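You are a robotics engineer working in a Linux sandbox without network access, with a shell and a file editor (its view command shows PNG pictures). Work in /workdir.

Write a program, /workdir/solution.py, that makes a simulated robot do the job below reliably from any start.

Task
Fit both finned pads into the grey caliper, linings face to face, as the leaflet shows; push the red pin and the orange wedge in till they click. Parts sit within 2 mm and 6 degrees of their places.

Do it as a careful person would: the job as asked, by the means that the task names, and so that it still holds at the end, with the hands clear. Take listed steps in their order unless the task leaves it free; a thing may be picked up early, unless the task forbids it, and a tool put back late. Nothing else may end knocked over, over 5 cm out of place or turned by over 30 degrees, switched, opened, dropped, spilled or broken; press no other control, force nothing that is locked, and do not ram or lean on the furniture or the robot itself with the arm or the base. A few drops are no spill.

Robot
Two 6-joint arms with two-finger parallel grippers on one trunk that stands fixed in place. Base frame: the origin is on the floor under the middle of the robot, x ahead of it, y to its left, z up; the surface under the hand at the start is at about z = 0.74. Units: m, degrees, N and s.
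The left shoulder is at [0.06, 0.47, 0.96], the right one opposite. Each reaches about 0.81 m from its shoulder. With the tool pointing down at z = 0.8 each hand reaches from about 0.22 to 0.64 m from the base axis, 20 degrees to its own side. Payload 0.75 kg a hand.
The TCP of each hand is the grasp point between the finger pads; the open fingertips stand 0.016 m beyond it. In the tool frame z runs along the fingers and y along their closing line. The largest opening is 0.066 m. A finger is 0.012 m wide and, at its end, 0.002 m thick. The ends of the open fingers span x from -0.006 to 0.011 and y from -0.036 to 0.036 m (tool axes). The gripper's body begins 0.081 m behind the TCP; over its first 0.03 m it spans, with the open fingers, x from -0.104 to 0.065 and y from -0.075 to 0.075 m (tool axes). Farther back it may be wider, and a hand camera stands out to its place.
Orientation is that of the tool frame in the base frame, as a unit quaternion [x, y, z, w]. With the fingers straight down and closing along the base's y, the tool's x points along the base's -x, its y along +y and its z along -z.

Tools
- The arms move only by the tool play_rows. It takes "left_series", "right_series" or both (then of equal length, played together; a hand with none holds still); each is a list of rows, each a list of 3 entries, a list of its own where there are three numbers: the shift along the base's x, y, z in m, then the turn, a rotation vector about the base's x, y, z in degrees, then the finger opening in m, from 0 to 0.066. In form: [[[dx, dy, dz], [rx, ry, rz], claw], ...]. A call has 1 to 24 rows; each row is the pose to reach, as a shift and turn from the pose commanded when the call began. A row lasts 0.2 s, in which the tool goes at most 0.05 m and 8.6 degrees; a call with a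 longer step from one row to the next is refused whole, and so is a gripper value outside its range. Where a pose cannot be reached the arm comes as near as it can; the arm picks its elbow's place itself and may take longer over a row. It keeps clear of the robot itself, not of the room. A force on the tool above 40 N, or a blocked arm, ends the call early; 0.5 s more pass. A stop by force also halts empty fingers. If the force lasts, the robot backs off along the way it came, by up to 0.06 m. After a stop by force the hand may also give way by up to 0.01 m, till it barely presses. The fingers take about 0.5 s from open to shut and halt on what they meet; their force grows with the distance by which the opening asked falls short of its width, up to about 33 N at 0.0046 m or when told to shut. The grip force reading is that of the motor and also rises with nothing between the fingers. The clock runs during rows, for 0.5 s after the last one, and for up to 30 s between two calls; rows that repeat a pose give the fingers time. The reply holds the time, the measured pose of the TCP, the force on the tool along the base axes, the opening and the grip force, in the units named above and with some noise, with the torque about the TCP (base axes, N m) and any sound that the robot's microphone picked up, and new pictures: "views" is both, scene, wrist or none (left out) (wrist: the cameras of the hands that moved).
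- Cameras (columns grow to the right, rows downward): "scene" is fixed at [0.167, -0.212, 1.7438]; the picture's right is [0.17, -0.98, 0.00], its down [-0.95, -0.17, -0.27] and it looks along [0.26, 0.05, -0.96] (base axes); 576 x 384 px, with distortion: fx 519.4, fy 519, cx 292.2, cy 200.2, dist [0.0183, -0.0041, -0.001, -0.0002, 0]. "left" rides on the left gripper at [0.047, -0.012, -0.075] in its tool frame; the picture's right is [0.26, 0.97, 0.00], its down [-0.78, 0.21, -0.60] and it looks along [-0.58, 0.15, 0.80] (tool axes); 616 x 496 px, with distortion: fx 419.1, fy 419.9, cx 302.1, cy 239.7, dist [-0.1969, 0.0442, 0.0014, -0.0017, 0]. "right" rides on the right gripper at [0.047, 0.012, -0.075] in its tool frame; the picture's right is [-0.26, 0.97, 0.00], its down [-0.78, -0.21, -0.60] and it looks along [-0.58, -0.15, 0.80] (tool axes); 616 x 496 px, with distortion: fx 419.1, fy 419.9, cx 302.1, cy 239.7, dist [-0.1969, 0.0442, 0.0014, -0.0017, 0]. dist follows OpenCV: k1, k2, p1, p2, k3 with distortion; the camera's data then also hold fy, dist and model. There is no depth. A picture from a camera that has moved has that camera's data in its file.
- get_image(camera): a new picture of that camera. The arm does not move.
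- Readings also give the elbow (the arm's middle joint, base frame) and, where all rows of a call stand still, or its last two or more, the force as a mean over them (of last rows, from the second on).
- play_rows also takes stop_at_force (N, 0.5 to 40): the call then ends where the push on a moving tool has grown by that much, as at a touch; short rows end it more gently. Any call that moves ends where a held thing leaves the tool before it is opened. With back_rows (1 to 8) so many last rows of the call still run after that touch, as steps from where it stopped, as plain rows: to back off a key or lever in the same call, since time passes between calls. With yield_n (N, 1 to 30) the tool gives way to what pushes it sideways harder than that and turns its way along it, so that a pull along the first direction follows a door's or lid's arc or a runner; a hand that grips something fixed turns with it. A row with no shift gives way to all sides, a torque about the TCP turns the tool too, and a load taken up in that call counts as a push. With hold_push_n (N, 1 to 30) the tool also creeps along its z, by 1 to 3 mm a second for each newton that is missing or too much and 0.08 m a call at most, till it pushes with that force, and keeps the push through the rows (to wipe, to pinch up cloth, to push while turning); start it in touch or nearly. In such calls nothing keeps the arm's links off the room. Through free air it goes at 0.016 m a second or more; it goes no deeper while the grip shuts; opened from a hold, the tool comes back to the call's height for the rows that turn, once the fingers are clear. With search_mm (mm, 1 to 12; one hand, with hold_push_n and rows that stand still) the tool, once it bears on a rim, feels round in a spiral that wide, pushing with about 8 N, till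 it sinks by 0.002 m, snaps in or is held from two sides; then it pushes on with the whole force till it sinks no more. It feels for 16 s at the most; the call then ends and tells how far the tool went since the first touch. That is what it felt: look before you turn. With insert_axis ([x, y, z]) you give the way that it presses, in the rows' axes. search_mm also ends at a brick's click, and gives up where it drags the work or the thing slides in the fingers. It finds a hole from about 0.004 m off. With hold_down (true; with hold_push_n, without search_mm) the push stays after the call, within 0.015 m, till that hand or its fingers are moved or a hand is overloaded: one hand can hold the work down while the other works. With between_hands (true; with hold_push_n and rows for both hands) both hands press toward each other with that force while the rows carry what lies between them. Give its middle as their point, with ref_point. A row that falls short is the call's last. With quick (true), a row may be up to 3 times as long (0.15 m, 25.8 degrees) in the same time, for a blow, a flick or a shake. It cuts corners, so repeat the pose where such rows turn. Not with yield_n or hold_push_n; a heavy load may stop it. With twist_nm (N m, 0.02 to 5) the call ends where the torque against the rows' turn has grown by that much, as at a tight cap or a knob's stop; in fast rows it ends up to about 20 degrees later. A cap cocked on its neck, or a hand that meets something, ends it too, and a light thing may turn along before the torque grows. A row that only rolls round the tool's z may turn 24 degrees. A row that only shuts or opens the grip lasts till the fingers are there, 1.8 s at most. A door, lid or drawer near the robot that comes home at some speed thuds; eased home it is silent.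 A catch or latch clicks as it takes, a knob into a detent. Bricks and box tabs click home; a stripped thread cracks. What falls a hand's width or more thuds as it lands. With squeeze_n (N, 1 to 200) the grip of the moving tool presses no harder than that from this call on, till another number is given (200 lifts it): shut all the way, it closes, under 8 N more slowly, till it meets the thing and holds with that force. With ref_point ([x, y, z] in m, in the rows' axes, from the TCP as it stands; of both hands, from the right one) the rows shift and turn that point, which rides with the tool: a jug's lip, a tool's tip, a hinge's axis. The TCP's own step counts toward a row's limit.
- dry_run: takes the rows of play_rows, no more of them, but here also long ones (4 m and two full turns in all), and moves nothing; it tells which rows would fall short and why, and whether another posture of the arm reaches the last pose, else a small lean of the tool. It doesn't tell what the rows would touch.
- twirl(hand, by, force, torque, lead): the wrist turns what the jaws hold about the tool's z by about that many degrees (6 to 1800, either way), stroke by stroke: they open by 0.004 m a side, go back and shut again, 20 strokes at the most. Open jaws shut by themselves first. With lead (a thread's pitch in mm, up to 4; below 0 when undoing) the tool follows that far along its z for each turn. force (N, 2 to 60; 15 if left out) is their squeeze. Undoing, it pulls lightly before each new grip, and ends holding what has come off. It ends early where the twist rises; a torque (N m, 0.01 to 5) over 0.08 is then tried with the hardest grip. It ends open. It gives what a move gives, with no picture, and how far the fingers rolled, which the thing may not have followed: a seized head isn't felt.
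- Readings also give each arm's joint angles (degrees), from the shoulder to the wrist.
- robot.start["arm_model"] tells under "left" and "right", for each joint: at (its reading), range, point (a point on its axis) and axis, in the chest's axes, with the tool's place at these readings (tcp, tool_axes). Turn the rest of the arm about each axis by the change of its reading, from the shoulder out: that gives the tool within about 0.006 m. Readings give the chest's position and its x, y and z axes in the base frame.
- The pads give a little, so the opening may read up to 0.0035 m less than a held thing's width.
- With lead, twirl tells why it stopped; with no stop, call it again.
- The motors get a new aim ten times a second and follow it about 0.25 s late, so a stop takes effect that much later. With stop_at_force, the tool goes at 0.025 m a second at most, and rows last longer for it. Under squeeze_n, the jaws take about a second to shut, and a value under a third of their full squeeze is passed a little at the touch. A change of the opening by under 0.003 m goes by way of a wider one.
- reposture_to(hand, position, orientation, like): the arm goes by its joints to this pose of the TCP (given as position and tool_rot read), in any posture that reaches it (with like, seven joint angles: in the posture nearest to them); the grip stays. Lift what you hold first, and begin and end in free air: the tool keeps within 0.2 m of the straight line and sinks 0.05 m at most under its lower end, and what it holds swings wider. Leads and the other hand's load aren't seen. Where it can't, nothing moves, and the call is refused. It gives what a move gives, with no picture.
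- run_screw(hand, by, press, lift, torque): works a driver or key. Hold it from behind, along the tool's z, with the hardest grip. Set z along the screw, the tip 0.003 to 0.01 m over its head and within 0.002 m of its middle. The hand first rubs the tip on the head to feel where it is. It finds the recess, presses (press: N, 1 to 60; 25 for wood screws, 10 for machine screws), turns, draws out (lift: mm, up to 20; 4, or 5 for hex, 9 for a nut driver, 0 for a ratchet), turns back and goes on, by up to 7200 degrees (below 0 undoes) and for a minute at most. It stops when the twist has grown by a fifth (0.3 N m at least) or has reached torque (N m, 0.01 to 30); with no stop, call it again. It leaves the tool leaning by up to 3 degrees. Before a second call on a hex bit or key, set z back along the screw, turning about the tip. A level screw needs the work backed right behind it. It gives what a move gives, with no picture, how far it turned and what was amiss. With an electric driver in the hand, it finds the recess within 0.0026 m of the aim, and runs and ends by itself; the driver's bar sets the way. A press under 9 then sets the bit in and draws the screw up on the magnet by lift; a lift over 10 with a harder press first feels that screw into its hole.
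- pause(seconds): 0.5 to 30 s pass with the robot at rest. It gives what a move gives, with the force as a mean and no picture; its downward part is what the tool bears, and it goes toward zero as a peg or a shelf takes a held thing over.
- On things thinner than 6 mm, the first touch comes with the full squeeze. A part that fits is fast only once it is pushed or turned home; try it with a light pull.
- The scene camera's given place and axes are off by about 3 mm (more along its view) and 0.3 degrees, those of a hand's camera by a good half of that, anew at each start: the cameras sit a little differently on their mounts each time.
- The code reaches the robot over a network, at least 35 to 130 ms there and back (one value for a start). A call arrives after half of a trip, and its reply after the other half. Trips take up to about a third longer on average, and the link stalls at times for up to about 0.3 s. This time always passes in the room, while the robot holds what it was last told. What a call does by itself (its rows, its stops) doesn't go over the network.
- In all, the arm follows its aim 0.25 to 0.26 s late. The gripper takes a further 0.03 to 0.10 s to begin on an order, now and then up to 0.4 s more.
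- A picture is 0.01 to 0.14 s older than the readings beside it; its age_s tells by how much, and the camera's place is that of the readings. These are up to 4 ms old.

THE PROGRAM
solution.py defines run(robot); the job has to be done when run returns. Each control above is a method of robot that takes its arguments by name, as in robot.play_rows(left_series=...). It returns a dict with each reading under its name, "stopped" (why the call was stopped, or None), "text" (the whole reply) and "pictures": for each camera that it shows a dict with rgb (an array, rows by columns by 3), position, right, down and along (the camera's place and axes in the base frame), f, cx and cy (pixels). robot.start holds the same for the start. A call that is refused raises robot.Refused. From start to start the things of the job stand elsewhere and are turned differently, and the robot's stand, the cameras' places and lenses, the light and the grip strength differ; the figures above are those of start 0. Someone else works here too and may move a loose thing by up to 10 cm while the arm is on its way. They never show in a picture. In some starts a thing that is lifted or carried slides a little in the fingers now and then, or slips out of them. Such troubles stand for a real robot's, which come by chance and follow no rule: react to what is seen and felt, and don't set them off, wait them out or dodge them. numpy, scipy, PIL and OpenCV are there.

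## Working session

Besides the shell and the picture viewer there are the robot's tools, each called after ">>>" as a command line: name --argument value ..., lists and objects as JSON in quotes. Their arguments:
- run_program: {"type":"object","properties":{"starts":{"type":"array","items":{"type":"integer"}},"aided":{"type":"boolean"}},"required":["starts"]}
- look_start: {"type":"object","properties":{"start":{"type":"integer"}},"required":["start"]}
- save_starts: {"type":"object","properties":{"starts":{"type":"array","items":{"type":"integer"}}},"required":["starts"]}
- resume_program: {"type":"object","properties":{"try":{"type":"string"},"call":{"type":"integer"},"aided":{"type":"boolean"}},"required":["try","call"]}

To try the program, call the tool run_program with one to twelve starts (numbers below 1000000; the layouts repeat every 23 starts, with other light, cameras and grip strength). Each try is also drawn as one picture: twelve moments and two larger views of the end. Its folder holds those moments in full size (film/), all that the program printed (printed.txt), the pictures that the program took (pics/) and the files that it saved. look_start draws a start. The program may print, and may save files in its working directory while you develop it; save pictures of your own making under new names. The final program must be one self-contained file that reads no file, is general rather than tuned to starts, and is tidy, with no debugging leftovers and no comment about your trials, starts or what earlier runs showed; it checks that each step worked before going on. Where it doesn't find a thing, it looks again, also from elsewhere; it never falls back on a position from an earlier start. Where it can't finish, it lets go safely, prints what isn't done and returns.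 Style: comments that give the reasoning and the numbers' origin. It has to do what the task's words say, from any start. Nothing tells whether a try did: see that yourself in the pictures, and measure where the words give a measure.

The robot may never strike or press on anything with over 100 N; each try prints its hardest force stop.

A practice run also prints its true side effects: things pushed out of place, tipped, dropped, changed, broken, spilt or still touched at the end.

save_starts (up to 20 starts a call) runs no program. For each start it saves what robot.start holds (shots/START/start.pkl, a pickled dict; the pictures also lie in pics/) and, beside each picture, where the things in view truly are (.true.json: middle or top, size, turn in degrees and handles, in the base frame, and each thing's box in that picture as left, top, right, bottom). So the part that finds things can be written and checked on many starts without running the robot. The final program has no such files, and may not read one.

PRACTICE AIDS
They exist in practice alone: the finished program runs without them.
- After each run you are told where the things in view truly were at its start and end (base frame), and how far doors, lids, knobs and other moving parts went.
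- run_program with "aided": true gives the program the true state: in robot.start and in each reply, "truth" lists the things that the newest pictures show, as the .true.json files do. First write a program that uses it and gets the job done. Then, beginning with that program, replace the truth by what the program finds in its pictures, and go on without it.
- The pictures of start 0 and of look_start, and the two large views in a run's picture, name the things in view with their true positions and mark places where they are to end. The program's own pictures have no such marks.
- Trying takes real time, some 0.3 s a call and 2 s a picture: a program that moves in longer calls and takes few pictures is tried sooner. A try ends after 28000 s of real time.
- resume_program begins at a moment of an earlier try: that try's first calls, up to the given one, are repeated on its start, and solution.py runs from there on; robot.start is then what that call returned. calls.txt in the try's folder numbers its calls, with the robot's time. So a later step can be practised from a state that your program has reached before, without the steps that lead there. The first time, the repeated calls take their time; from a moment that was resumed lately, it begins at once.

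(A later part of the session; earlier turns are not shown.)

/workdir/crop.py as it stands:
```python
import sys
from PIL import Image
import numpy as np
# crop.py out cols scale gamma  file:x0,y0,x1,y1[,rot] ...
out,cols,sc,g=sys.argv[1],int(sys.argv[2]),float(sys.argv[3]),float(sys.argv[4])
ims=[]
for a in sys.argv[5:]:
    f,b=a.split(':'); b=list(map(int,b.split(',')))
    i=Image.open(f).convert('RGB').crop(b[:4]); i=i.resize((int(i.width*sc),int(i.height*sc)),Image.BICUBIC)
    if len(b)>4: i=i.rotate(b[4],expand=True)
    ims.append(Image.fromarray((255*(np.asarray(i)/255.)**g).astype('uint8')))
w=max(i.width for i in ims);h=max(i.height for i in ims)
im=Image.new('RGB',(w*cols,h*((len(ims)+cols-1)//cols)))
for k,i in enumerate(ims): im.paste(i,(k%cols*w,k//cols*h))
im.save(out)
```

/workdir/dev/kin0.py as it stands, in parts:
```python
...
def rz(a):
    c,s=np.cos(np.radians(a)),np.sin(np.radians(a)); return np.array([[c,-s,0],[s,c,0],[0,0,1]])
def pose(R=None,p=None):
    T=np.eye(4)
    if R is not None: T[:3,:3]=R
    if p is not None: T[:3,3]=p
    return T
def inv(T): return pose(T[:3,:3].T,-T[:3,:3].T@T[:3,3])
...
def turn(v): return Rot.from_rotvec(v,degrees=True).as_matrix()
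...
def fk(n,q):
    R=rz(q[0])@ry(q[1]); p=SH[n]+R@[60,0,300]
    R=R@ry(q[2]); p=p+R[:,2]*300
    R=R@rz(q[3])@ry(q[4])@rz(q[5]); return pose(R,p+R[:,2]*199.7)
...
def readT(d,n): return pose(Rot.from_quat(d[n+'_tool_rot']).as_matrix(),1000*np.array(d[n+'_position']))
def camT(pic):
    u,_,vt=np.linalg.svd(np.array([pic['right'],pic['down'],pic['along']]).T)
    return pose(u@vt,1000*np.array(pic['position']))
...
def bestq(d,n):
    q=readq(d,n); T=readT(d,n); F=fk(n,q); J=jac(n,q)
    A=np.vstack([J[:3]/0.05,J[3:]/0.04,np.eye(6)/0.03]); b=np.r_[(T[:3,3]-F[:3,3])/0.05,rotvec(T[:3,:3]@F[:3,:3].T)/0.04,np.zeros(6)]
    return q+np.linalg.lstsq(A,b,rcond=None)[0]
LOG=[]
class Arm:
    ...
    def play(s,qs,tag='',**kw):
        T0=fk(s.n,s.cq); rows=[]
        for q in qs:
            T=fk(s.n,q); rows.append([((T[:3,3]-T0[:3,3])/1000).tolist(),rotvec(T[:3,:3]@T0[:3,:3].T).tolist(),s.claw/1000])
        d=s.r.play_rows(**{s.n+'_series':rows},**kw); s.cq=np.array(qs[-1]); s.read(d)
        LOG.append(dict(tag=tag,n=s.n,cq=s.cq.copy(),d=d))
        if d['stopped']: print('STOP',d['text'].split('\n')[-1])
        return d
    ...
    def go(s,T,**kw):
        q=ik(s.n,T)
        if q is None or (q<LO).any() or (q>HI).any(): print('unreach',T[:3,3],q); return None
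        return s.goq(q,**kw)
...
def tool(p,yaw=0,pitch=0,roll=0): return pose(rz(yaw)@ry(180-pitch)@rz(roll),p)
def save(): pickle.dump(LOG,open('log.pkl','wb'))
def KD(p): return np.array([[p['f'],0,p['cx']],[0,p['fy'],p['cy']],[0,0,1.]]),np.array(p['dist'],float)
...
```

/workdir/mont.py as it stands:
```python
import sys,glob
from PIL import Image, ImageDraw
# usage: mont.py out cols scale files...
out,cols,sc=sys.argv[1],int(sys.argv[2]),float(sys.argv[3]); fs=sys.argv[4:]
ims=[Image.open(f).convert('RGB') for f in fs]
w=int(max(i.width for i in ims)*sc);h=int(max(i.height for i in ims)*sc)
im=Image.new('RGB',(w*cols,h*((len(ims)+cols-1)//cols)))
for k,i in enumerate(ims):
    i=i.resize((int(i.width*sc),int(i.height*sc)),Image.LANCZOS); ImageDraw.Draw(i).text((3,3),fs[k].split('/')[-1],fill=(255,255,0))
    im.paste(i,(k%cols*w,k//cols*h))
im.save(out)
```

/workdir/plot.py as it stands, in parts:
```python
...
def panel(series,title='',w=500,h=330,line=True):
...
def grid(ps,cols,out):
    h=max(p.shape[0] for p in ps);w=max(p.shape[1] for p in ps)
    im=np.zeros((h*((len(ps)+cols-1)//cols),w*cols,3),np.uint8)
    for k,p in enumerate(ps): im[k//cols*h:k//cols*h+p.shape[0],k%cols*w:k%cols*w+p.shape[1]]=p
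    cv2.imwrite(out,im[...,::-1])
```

View /workdir/v/a.png

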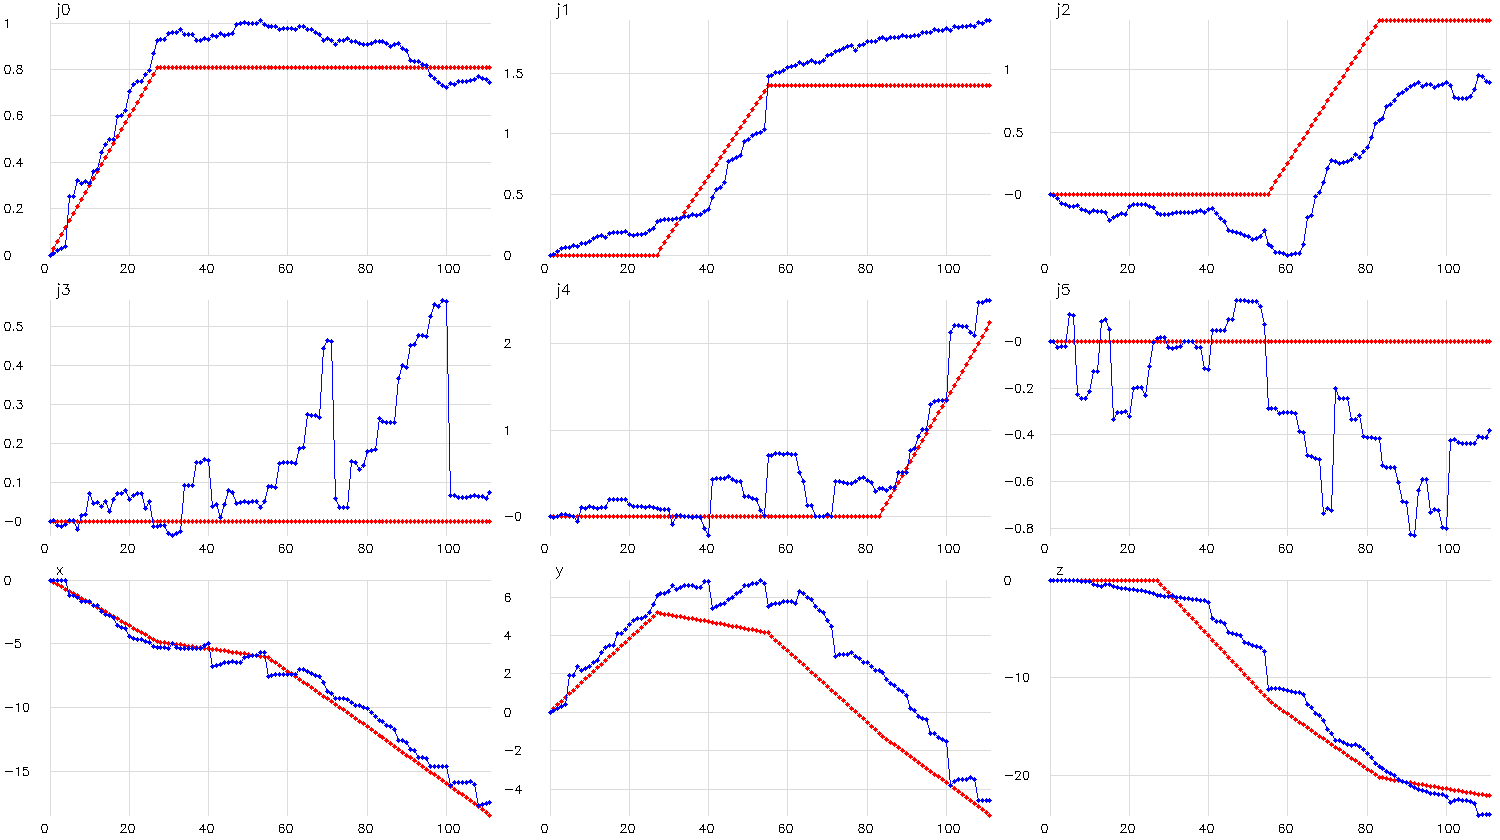

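View /workdir/v/b.png

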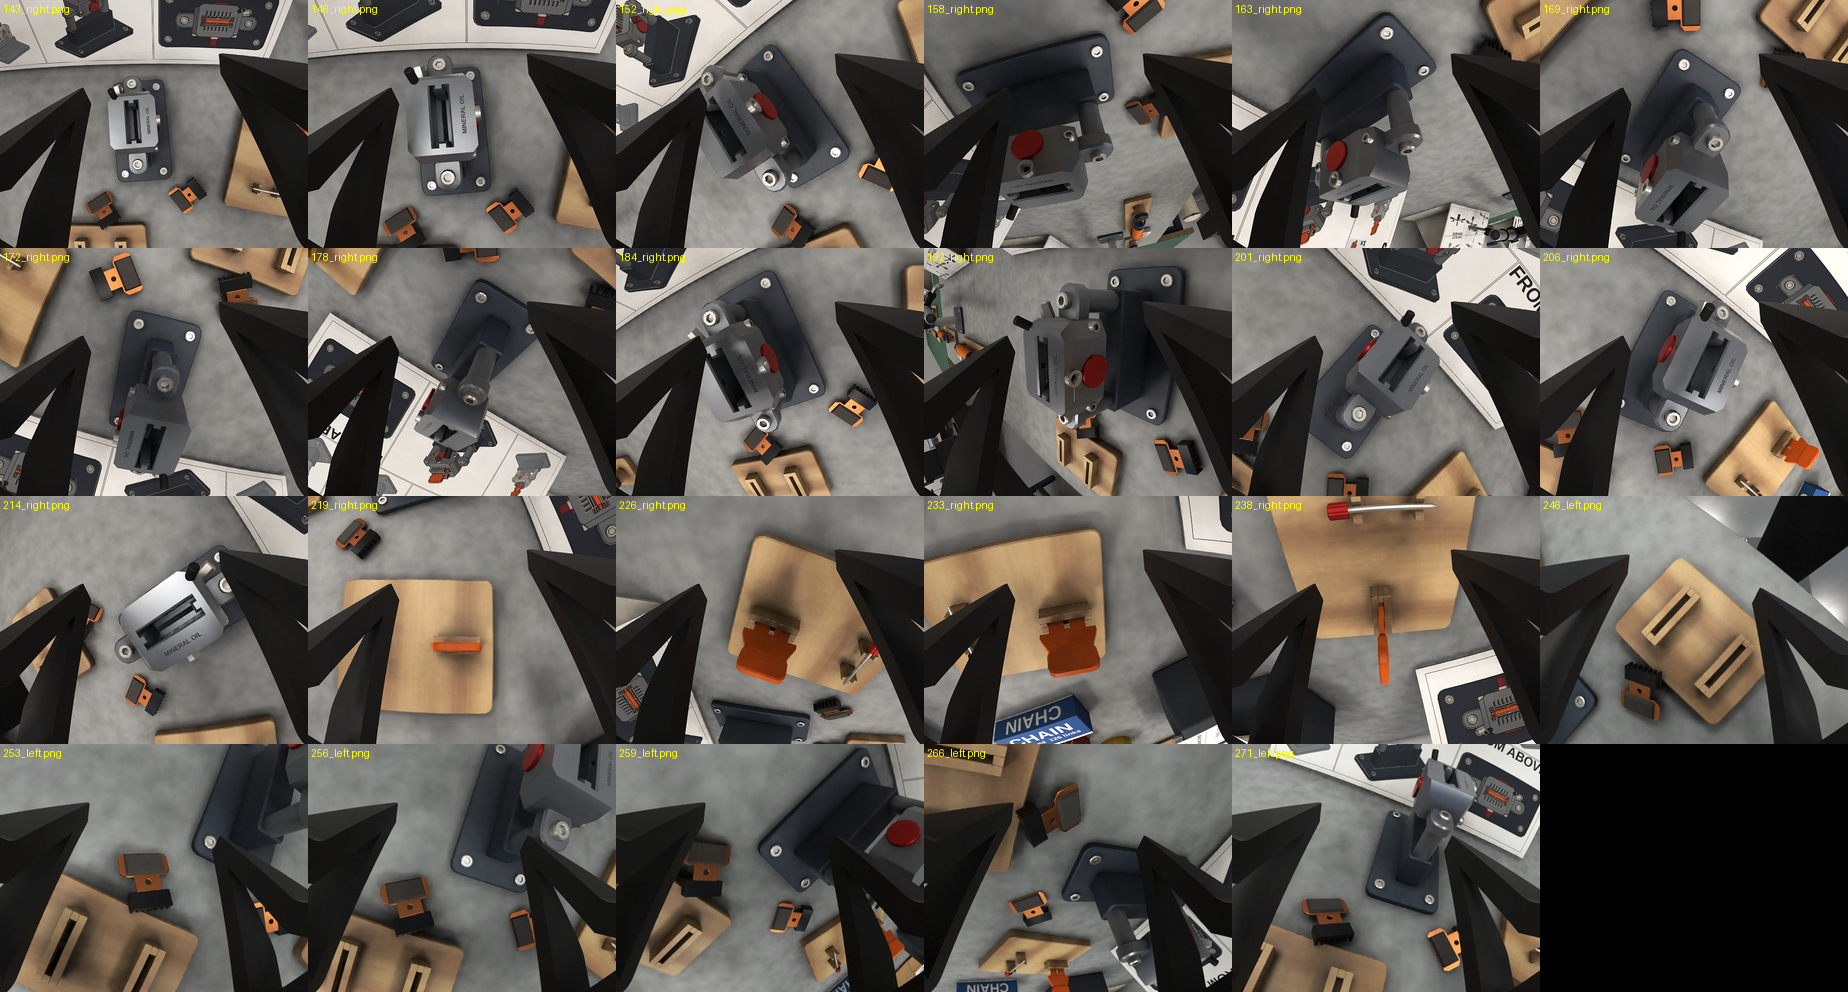

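```bash
cd /workdir; cat > dev/e4.py <<'E'
def run(robot):
    L=Arm(robot,'left'); R=Arm(robot,'right')
    LOG.append(dict(tag='start',d=robot.start))
    L.go(tool([300,300,1000]))
    R.go(tool([400,-170,920],60,20))
    q=R.cq.copy(); st=np.array([.08,0,0,.1,.1,.1]); E=np.eye(6)
    R.play([q+E[1]*1.0+E[2]*.3]); R.play([q]*8)
    for k in range(6): q=q+st; R.play([q])
    for mode in 'ABCDEFHIJKG':
        for k in range(16):
            q=q+st; t='m'+mode
            if mode=='A': R.play([q],t)
            if mode=='B': R.play([q+E[5]*1.5,q],t)
            if mode=='C': R.play([q+E[5]*6,q],t)
            if mode=='D': R.play([q],t,stop_at_force=30)
            if mode=='E': R.play([q],t,yield_n=30)
            if mode=='F': R.play([q],t,quick=True)
            if mode=='H': R.play([q+E[1]*.8,q],t)
            if mode=='I': R.play([q+E[1]*.5,q-E[1]*.5,q+E[1]*.5,q-E[1]*.5,q],t)
            if mode=='J': R.play([q+E[5],q-E[5],q+E[5],q-E[5],q],t)
            if mode=='K': R.play([q-st*3,q],t)
            if mode=='G':
                T=fk('right',q); d=robot.reposture_to(hand='right',position=(T[:3,3]/1000).tolist(),orientation=Rot.from_matrix(T[:3,:3]).as_quat().tolist())
                LOG.append(dict(tag=t,n='right',cq=q.copy(),d=d))
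        print(mode,LOG[-1]['d']['t'],LOG[-1]['d']['text'].split('\n')[-1][:150]); save()
E
cat dev/kin0.py dev/e4.py > solution.py; cat > an4.py <<'E'
import sys,glob; sys.path.insert(0,'dev')
from kin0 import *
from plot import *
np.set_printoptions(precision=2,suppress=True,linewidth=150)
L=pickle.load(open(sorted(glob.glob('runs/*/log.pkl'))[-1],'rb'))
r=[e for e in L if e['tag'].startswith('m')]
C=np.array([e['cq'] for e in r]); Q=np.array([bestq(e['d'],'right') for e in r]); t=np.arange(len(r))
P=np.array([readT(e['d'],'right')[:3,3] for e in r]); PC=np.array([fk('right',c)[:3,3] for c in C])
tags=np.array([e['tag'] for e in r])
for m in dict.fromkeys(tags):
    k=tags==m; print(m,np.diff((Q-C)[k][1:],axis=0).std(0),np.diff((P-PC)[k][1:],axis=0).std(0))
grid([panel([(t,(Q-C)[:,j])],f'j{j}',h=250) for j in range(6)]+[panel([(t,(P-PC)[:,j])],'xyz'[j],h=250) for j in range(3)],3,'v/a.png')
E
```

```text
(no output)
```

>>> run_program --starts '[0]'

```text
start 0: the program ran to its end; ended at 199 s after 186 calls; force stops 0; side effects: none; picture: runs/008_start0/film.png
truly, at the start (base frame, m): finned pad middle [0.412, -0.123, 0.743], turned -56.0 degrees; finned pad middle [0.401, -0.014, 0.749], turned 179.0 degrees; pad pin middle [0.407, -0.224, 0.766], turned -5.0 degrees; transport wedge middle [0.471, -0.252, 0.779], turned -109.0 degrees; address label middle [0.54, -0.44, 0.815], turned -90.0 degrees; chain box middle [0.375, -0.38, 0.754], turned -2.0 degrees; pad board middle [0.342, -0.01, 0.752], turned -91.0 degrees; cleat box middle [0.36, -0.46, 0.753], turned 3.0 degrees; sealant bottle middle [0.335, -0.535, 0.777], turned -90.0 degrees; rim tape roll middle [0.42, -0.535, 0.753], turned -90.0 degrees; label feeder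 middle [0.566, -0.44, 0.777], turned -90.0 degrees; pin board middle [0.439, -0.239, 0.754], turned -109.0 degrees; bar end stopper middle [0.4, 0.292, 0.768], turned -90.0 degrees; shipping carton left bottom flap middle [0.378, -0.685, 0.748], turned to 0.0 degrees (shut 90.0, open 0.0); shipping carton left wall middle [0.465, -0.685, 0.748], turned to 2.0 degrees (shut 90.0, open 0.0)
truly, at the end (base frame, m): finned pad middle [0.412, -0.123, 0.743], turned -56.0 degrees; finned pad middle [0.401, -0.014, 0.749], turned 179.0 degrees; pad pin middle [0.407, -0.224, 0.766], turned -5.0 degrees; transport wedge middle [0.471, -0.252, 0.779], turned -109.0 degrees; pad board middle [0.342, -0.01, 0.752], turned -91.0 degrees; bar end stopper middle [0.4, 0.292, 0.768], turned -90.0 degrees; lock collar middle [0.4, 0.353, 0.772], turned 2.0 degrees; flanged grip middle [0.4, 0.447, 0.772], turned -3.0 degrees; right grip rest middle [0.4, 0.41, 0.756], turned -90.0 degrees; pin board middle [0.439, -0.239, 0.754], turned -109.0 degrees; chain box middle [0.375, -0.38, 0.754], turned -2.0 degrees; cleat box middle [0.36, -0.46, 0.753], turned 3.0 degrees
truly, parts that move: shipping carton left bottom flap turns from 90 (shut) to 0 (open) degrees: 0 at the start, 0 to 0 on the way, 0 at the end; shipping carton left wall turns from 90 (shut) to 0 (open) degrees: 2 at the start, 2 to 2 on the way, 2 at the end
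A 26.7 chest axes: [[1.0, 0.0, 0.0], [0.0, 1.0, 0.0], [0.0, 0.0, 1.0]]
B 43.5 chest axes: [[1.0, 0.0, 0.0], [0.0, 1.0, 0.0], [0.0, 0.0, 1.0]]
C 59.9 chest axes: [[1.0, 0.0, 0.0], [0.0, 1.0, 0.0], [0.0, 0.0, 1.0]]
D 73.2 chest axes: [[1.0, 0.0, 0.0], [0.0, 1.0, 0.0], [0.0, 0.0, 1.0]]
E 86.7 chest axes: [[1.0, 0.0, 0.0], [0.0, 1.0, 0.0], [0.0, 0.0, 1.0]]
F 99.9 chest axes: [[1.0, 0.0, 0.0], [0.0, 1.0, 0.0], [0.0, 0.0, 1.0]]
H 116.7 chest axes: [[1.0, 0.0, 0.0], [0.0, 1.0, 0.0], [0.0, 0.0, 1.0]]
I 142.7 chest axes: [[1.0, 0.0, 0.0], [0.0, 1.0, 0.0], [0.0, 0.0, 1.0]]
J 169.0 chest axes: [[1.0, 0.0, 0.0], [0.0, 1.0, 0.0], [0.0, 0.0, 1.0]]
K 185.7 chest axes: [[1.0, 0.0, 0.0], [0.0, 1.0, 0.0], [0.0, 0.0, 1.0]]
G 199.0 chest axes: [[1.0, 0.0, 0.0], [0.0, 1.0, 0.0], [0.0, 0.0, 1.0]]
```

```bash
cd /workdir; python3 an4.py
```

```text
mA [0.07 0.02 0.03 0.15 0.16 0.12] [0.66 0.44 0.25]
mB [0.08 0.03 0.03 0.28 0.15 0.39] [0.29 0.64 0.28]
mC [0.07 0.03 0.03 0.1  0.09 0.24] [0.4  0.43 0.2 ]
mD [0.07 0.02 0.02 0.18 0.13 0.24] [0.58 0.28 0.17]
mE [0.08 0.03 0.02 0.19 0.12 0.16] [0.44 0.38 0.21]
mF [0.06 0.02 0.03 0.14 0.12 0.18] [0.44 0.34 0.1 ]
mH [0.06 0.02 0.03 0.11 0.15 0.16] [0.56 0.44 0.16]
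mI [0.06 0.03 0.03 0.11 0.17 0.26] [0.52 0.51 0.16]
mJ [0.05 0.02 0.05 0.12 0.14 0.26] [0.55 0.3  0.28]
mK [0.07 0.03 0.04 0.15 0.18 0.19] [0.65 0.46 0.18]
mG [0.06 0.02 0.03 0.14 0.1  0.11] [0.39 0.48 0.28]
```

View /workdir/v/a.png

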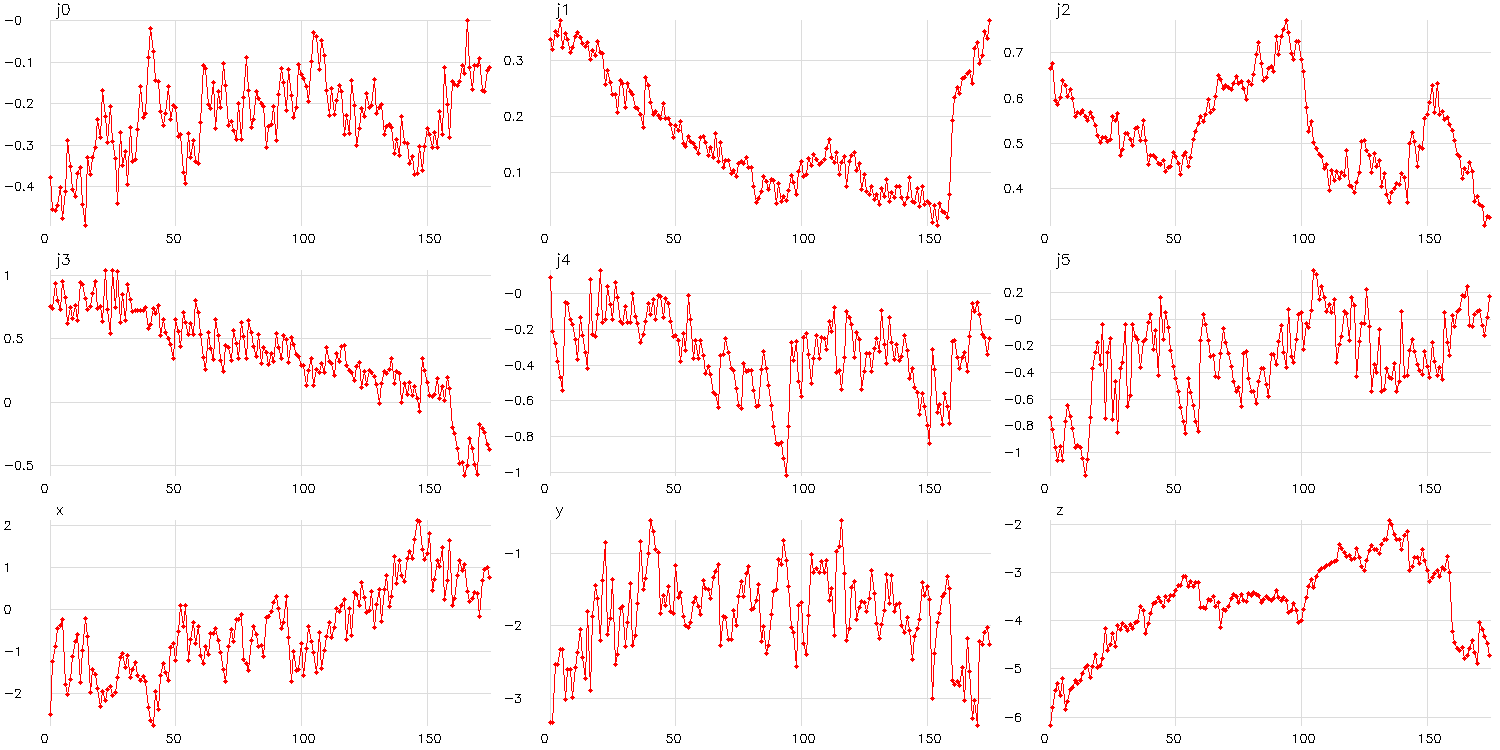

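```bash
cd /workdir; P=runs/007_start0/pics; python3 crop.py v/a.png 2 4 0.7 $P/148_right.png:170,100,390,400 $P/192_right.png:160,50,380,380;  python3 crop.py v/b.png 2 6 0.6 $P/148_right.png:200,160,340,310 $P/214_right.png:285,170,425,320 $P/206_right.png:280,150,420,300 $P/184_right.png:170,210,310,360
```

```text
Traceback (most recent call last):
  File "/workdir/crop.py", line 9, in <module>
    i=Image.open(f).convert('RGB').crop(b[:4]); i=i.resize((int(i.width*sc),int(i.height*sc)),Image.BICUBIC)
      ~~~~~~~~~~^^^
FileNotFoundError: [Errno 2] No such file or directory: 'runs/007_start0/pics/148_right.png'
Traceback (most recent call last):
  File "/workdir/crop.py", line 9, in <module>
    i=Image.open(f).convert('RGB').crop(b[:4]); i=i.resize((int(i.width*sc),int(i.height*sc)),Image.BICUBIC)
      ~~~~~~~~~~^^^
FileNotFoundError: [Errno 2] No such file or directory: 'runs/007_start0/pics/148_right.png'
```

View /workdir/v/a.png

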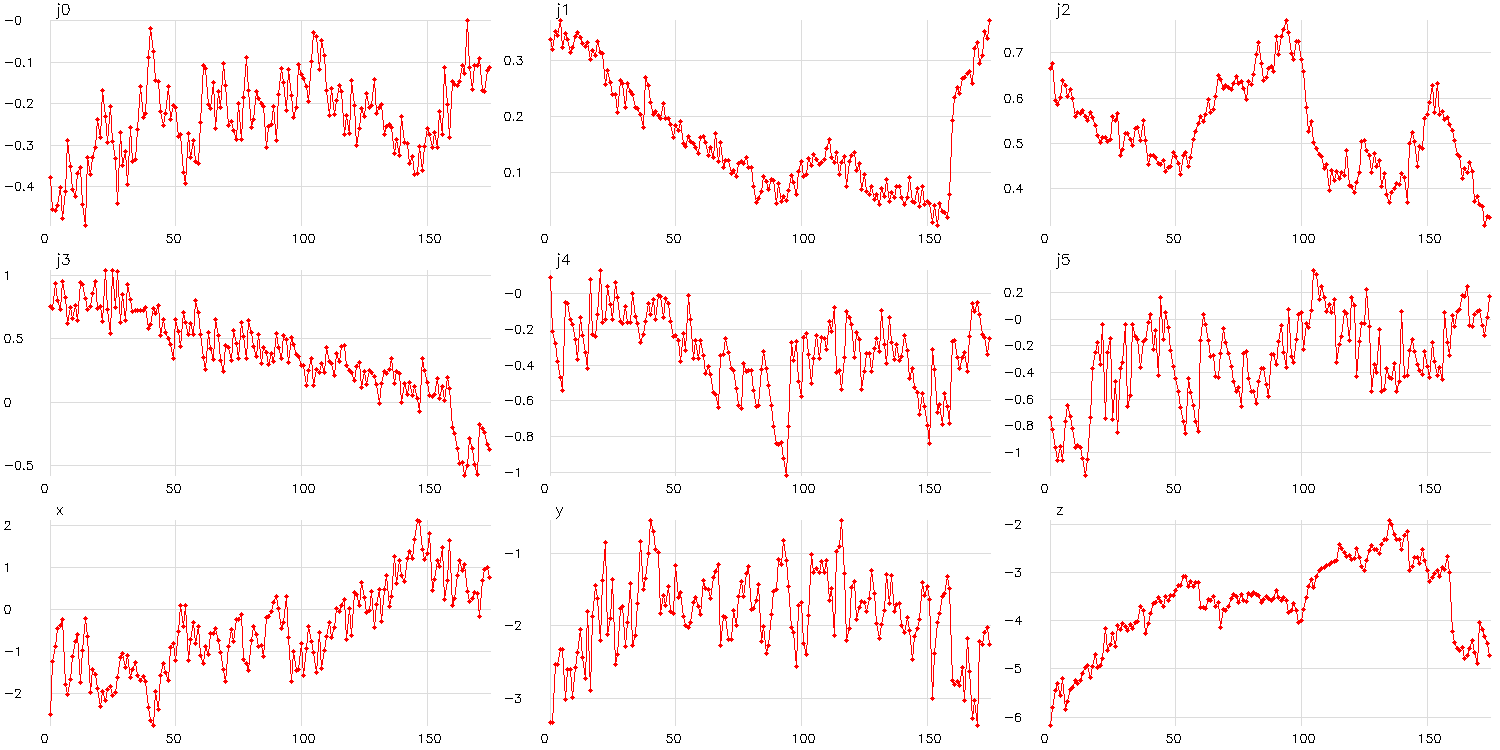

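View /workdir/v/b.png

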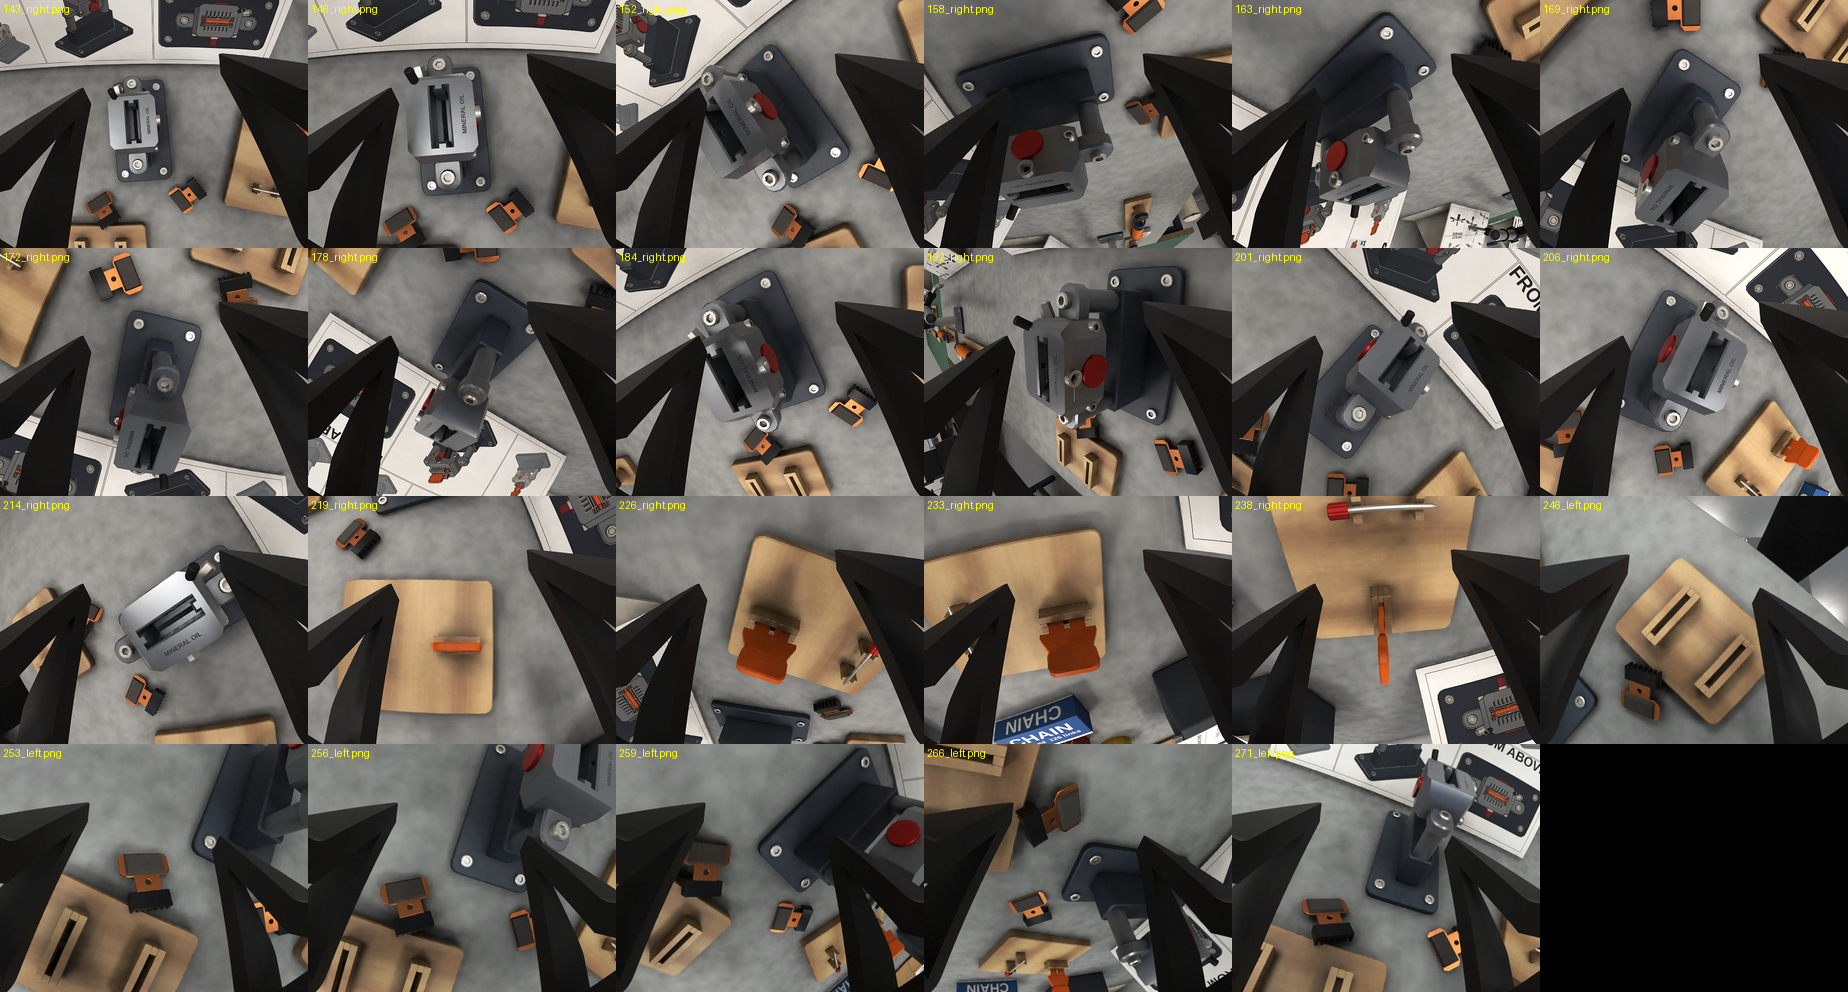

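```bash
cd /workdir; rm v/a.png v/b.png; P=runs/007_start0/pics; ls $P/*.png | xargs -n1 basename | tr '\n' ' '; python3 crop.py v/b.png 2 5 0.6 $P/146_right.png:200,160,340,310 $P/214_right.png:285,170,425,320 $P/206_right.png:280,150,420,300 $P/184_right.png:170,210,310,360
```

```text
000_left.png 000_right.png 000_scene.png 143_right.png 146_right.png 152_right.png 158_right.png 163_right.png 169_right.png 172_right.png 178_right.png 184_right.png 192_right.png 201_right.png 206_right.png 214_right.png 219_right.png 226_right.png 233_right.png 238_right.png 246_left.png 253_left.png 256_left.png 259_left.png 266_left.png 271_left.png 
```

View /workdir/v/b.png

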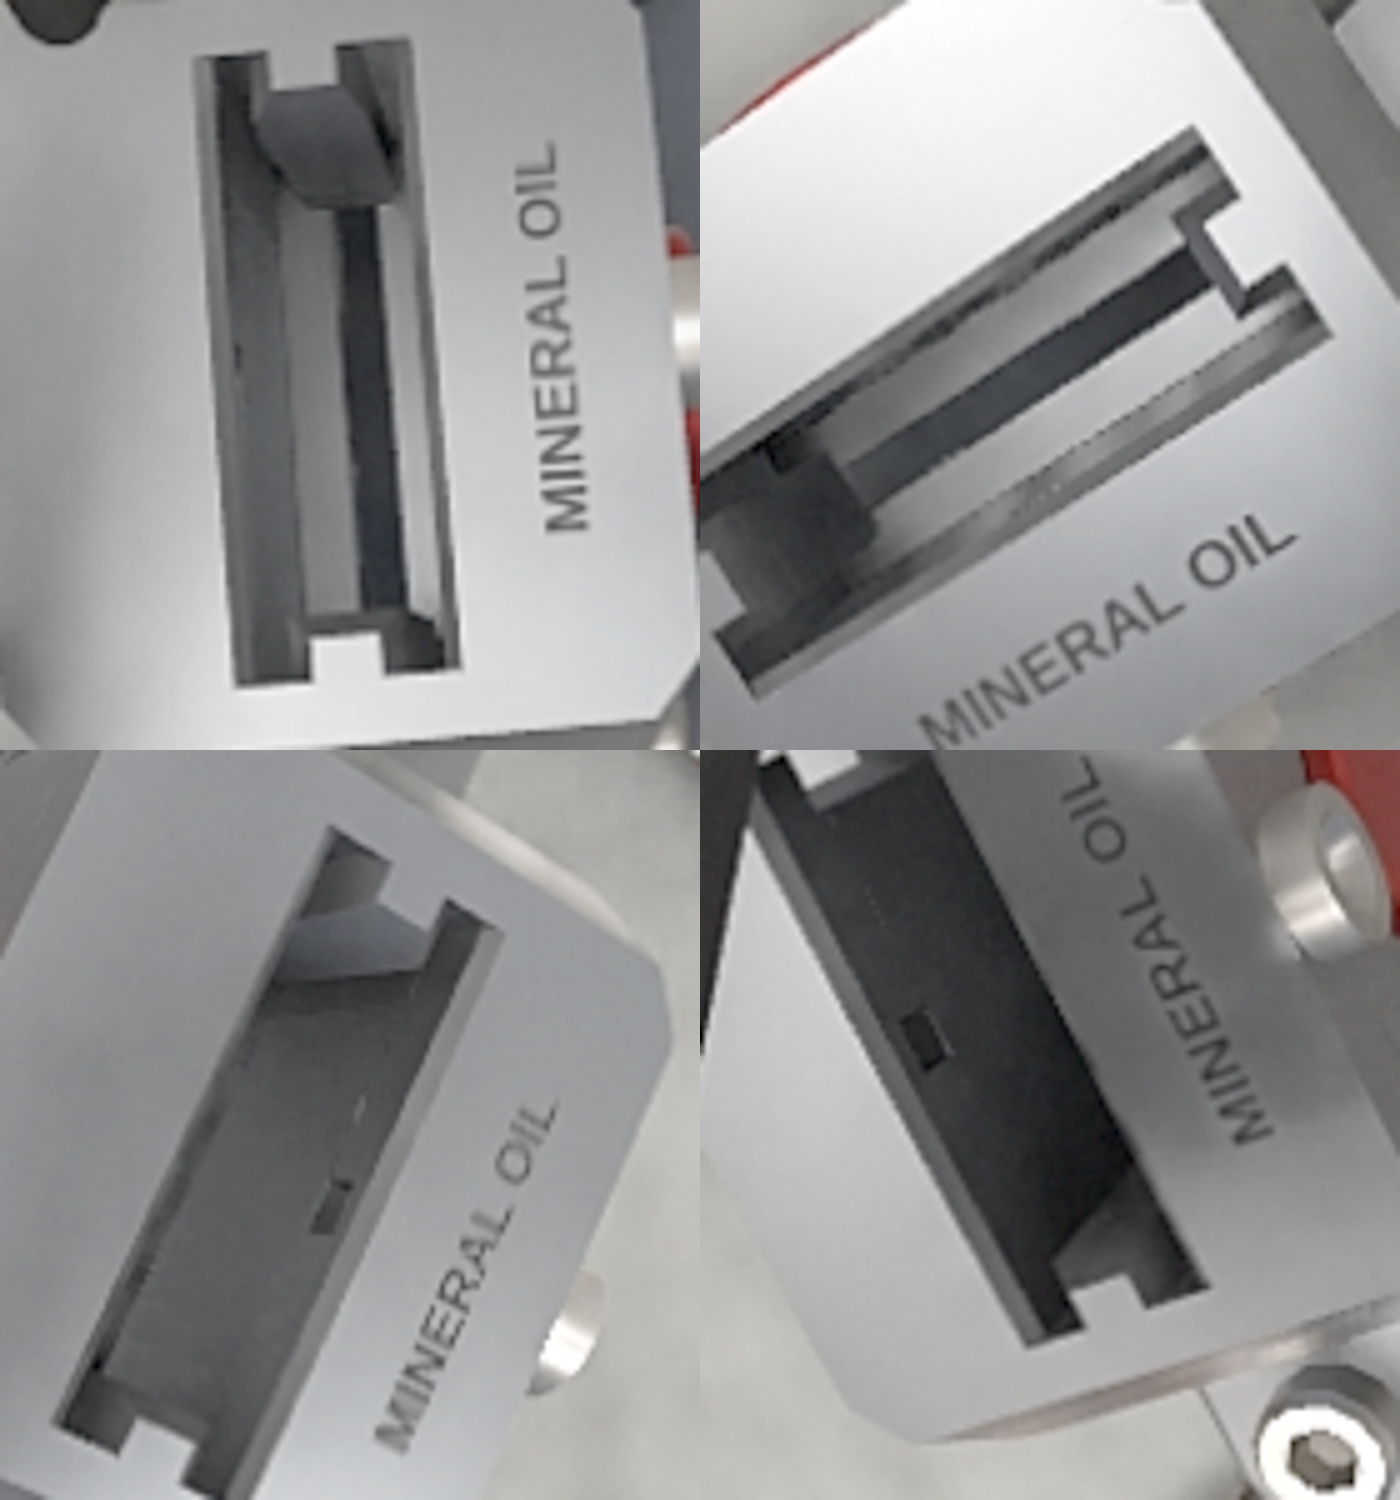

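```bash
cd /workdir
cat > dev/ba0.py <<'E'
import sys; sys.path.insert(0,'dev')
from kin0 import *
from scipy.optimize import least_squares
np.set_printoptions(precision=2,suppress=True,linewidth=150)
L=[e for e in pickle.load(open('runs/007_start0/log.pkl','rb'))[1:] if e['d'].get('pictures')]
names='143 146 152 158 163 169 172 178 184 192 201 206 214 219 226 233 238 246 253 256 259 266 271'.split()
V={k:e['d']['pictures'][e['n']] for k,e in zip(names,L)}
pickle.dump({k:e for k,e in zip(names,L)},open('dev/views7.pkl','wb'))
def m(k,x,y): # montage coordinates
    i=names.index(k); return ((x-i%6*308)*2,(y-i//6*248)*2)
O={'143':dict(bnl=(122,174),bnr=(163,171),bfr=(158,85),pn=(138,164),pf=(134,83)),
'146':dict(bnl=(431,186),bnr=(480,181),bfr=(476,78),pn=(447,177),pf=(439,64)),
'152':dict(bnl=(794,177),bnr=(836,152),bfr=(768,56),pn=(769,179),pf=(707,79),cap=(766,106)),
'158':dict(bnl=(1103,97),bnr=(1097,51),bfr=(968,87),pn=(1098,156),cap=(1026,146),bush=(1025,166)),
'163':dict(bnl=(1424,71),bnr=(1386,33),pn=(1411,146),cap=(1335,156),bush=(1332,176)),
'169':dict(bnl=(1729,93),bnr=(1684,64),bfr=(1632,167),pn=(1715,143),cap=(1649,167)),
'184':dict(bnr=(814,388),bfr=(765,283),pn=(763,424),pf=(710,318),cap=(768,358)),
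'192':dict(bnr=(1151,414),bfr=(1166,280),bfl=(1115,282),pf=(1065,300),cap=(1094,371),bush=(1073,379)),
'206':dict(bnl=(1633,392),bfl=(1673,301),pn=(1676,418),capl=(1666,348))}
O={k:{a:m(k,*b) for a,b in v.items()} for k,v in O.items()}
z=lambda x0,y0,x,y:(x0+x/5-.5,y0+y/5-.5)
O['146'].update(sfl=z(200,160,192,56),sfr=z(200,160,412,38),snl=z(200,160,236,688),snr=z(200,160,464,668))
O['206'].update(sfl=z(280,150,331,73),sfr=z(280,150,505,183),snl=z(280,150,51,672))
O['184'].update(snl=z(170,210,329,600),snr=z(170,210,512,538))
def pts(p):
    bx,by,bz,px,pz,cy,cz,uy,uz,sx,sy,sz=p
    return dict(bnl=(-bx,by,bz),bnr=(-bx,-by,bz),bfl=(bx,by,bz),bfr=(bx,-by,bz),pn=(-px,0,pz),pf=(px,0,pz),cap=(0,-cy,cz),capl=(0,cy,cz),bush=(0,-uy,uz),sfl=(sx,sy,sz),sfr=(sx,-sy,sz),snl=(-sx,sy,sz),snr=(-sx,-sy,sz))
ks=list(O)
def res(x,show=False):
    P=pts(x[:12]); W=pose(rz(x[14]),[x[12],x[13],740]); r=[[(x[2]-9)*3]]
    for i,k in enumerate(ks):
        e=x[15+6*i:21+6*i]; T=camT(V[k])@pose(None,[0,0,80])@pose(turn(e[3:]),e[:3])@pose(None,[0,0,-80]); M=inv(T)@W; K,D=KD(V[k])
        X=np.array([P[a] for a in O[k]])@M[:3,:3].T+M[:3,3]
        uv=cv2.projectPoints(X,np.zeros(3),np.zeros(3),K,D)[0][:,0]
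        r+=[(uv-np.array(list(O[k].values()))).ravel(),e[:3]/5,e[3:]/3]
        if show: print(k,e,np.abs(r[-3]).max().round(1)); OUT[k]=M
    return np.concatenate(r)
OUT={}
o=least_squares(res,np.r_[57,25,9,37,70,18,60,20,75,19,6.7,85,500,-66,3,np.zeros(6*len(ks))],loss='soft_l1'); res(o.x,True); print(o.x[:15])
pickle.dump(OUT,open('dev/calinit.pkl','wb'))
E
python3 dev/ba0.py
```

```text
143 [-2.6   0.01  1.71 -0.19  2.94 -2.05] 3.9
146 [ 0.65  0.08 -0.85  0.8   2.17 -0.68] 11.0
152 [ 1.69 -1.5  -0.16  0.47  0.66 -0.25] 2.6
158 [ 0.96 -2.27 -0.55 -1.18  0.99 -0.61] 2.0
163 [ 0.2   1.9   3.98  2.54  0.63 -0.22] 1.9
169 [ 2.85 -0.56 -0.98  0.64 -1.89  1.37] 11.5
184 [ 2.13 -0.96  0.23 -0.4   0.91 -0.26] 4.8
192 [ 0.06  1.4  -0.05  0.14 -0.43 -1.82] 5.6
206 [ 2.04 -2.02 -2.23 -2.41 -1.21  0.75] 19.0
[ 55.05  24.67   9.    38.31  85.32  23.48  81.56  25.19  95.95  19.28   6.78  99.58 500.63 -68.95  -1.29]
```

```bash
cd /workdir; cat > dev/rect.py <<'E'
import sys; sys.path.insert(0,'dev')
from kin0 import *
from plot import grid
def rect(pic,M,axes,val,ra,rb,s=7,g=0.65,step=10):
    a=np.arange(ra[0]*s,ra[1]*s)/s; b=np.arange(rb[1]*s,rb[0]*s,-1)/s
    A,B=np.meshgrid(a,b); X=np.full(A.shape+(3,),float(val)); X[...,axes[0]]=A; X[...,axes[1]]=B
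    X=X.reshape(-1,3)@M[:3,:3].T+M[:3,3]; x=X[:,0]/X[:,2]; y=X[:,1]/X[:,2]; k1,k2,p1,p2,_=pic['dist']; r=x*x+y*y; f=1+k1*r+k2*r*r
    u=pic['f']*(x*f+2*p1*x*y+p2*(r+2*x*x))+pic['cx']; v=pic['fy']*(y*f+p1*(r+2*y*y)+2*p2*x*y)+pic['cy']
    im=cv2.remap(np.ascontiguousarray(pic['rgb']),u.reshape(A.shape).astype('f4'),v.reshape(A.shape).astype('f4'),cv2.INTER_CUBIC)
    im=(255*(im/255.)**g).astype('uint8')
    for t in np.arange(np.ceil(ra[0]/step)*step,ra[1],step):
        cv2.putText(im,'%g'%t,(int((t-ra[0])*s)-8,12),0,.4,(255,255,0))
        for w in np.arange(np.ceil(rb[0]/step)*step,rb[1],step):
            cv2.drawMarker(im,(int((t-ra[0])*s),int((rb[1]-w)*s)),(0,255,0),cv2.MARKER_CROSS,6)
            cv2.putText(im,'%g'%w,(0,int((rb[1]-w)*s)+4),0,.4,(255,255,0))
    return im
E
sed -i "s/print(k,e,np.abs(r\[-3\]).max().round(1))/print(k,e,{a:b.round(0).tolist() for a,b in zip(O[k],r[-3].reshape(-1,2)) if abs(b).max()>2.5})/" dev/ba0.py; python3 dev/ba0.py
python3 - <<'E'
import sys; sys.path.insert(0,'dev')
from rect import *
V={k:e['d']['pictures'][e['n']] for k,e in pickle.load(open('dev/views7.pkl','rb')).items()}; M=pickle.load(open('dev/calinit.pkl','rb'))
grid([rect(V['146'],M['146'],(0,1),99.6,(-55,55),(-32,32)),rect(V['143'],M['143'],(0,1),6,(-77,77),(-45,45),5),
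rect(V['158'],M['158'],(0,2),-21.5,(-55,55),(50,114)),rect(V['192'],M['192'],(0,2),-21.5,(-55,55),(50,114))],2,'v/a.png')
E
```

```text
143 [-2.6   0.01  1.71 -0.19  2.94 -2.05] {'bnl': [4.0, -2.0]}
146 [ 0.65  0.08 -0.85  0.8   2.17 -0.68] {'bfr': [-11.0, -3.0]}
152 [ 1.69 -1.5  -0.16  0.47  0.66 -0.25] {'cap': [-1.0, -3.0]}
158 [ 0.96 -2.27 -0.55 -1.18  0.99 -0.61] {}
163 [ 0.2   1.9   3.98  2.54  0.63 -0.22] {}
169 [ 2.85 -0.56 -0.98  0.64 -1.89  1.37] {'bnl': [4.0, -0.0], 'bnr': [-1.0, 5.0], 'bfr': [-1.0, -11.0], 'pn': [-0.0, -4.0], 'cap': [0.0, 6.0]}
184 [ 2.13 -0.96  0.23 -0.4   0.91 -0.26] {'cap': [5.0, -0.0]}
192 [ 0.06  1.4  -0.05  0.14 -0.43 -1.82] {'pf': [-5.0, -0.0], 'bush': [6.0, -1.0]}
206 [ 2.04 -2.02 -2.23 -2.41 -1.21  0.75] {'bnl': [-10.0, 19.0], 'bfl': [5.0, -1.0]}
[ 55.05  24.67   9.    38.31  85.32  23.48  81.56  25.19  95.95  19.28   6.78  99.58 500.63 -68.95  -1.29]
```

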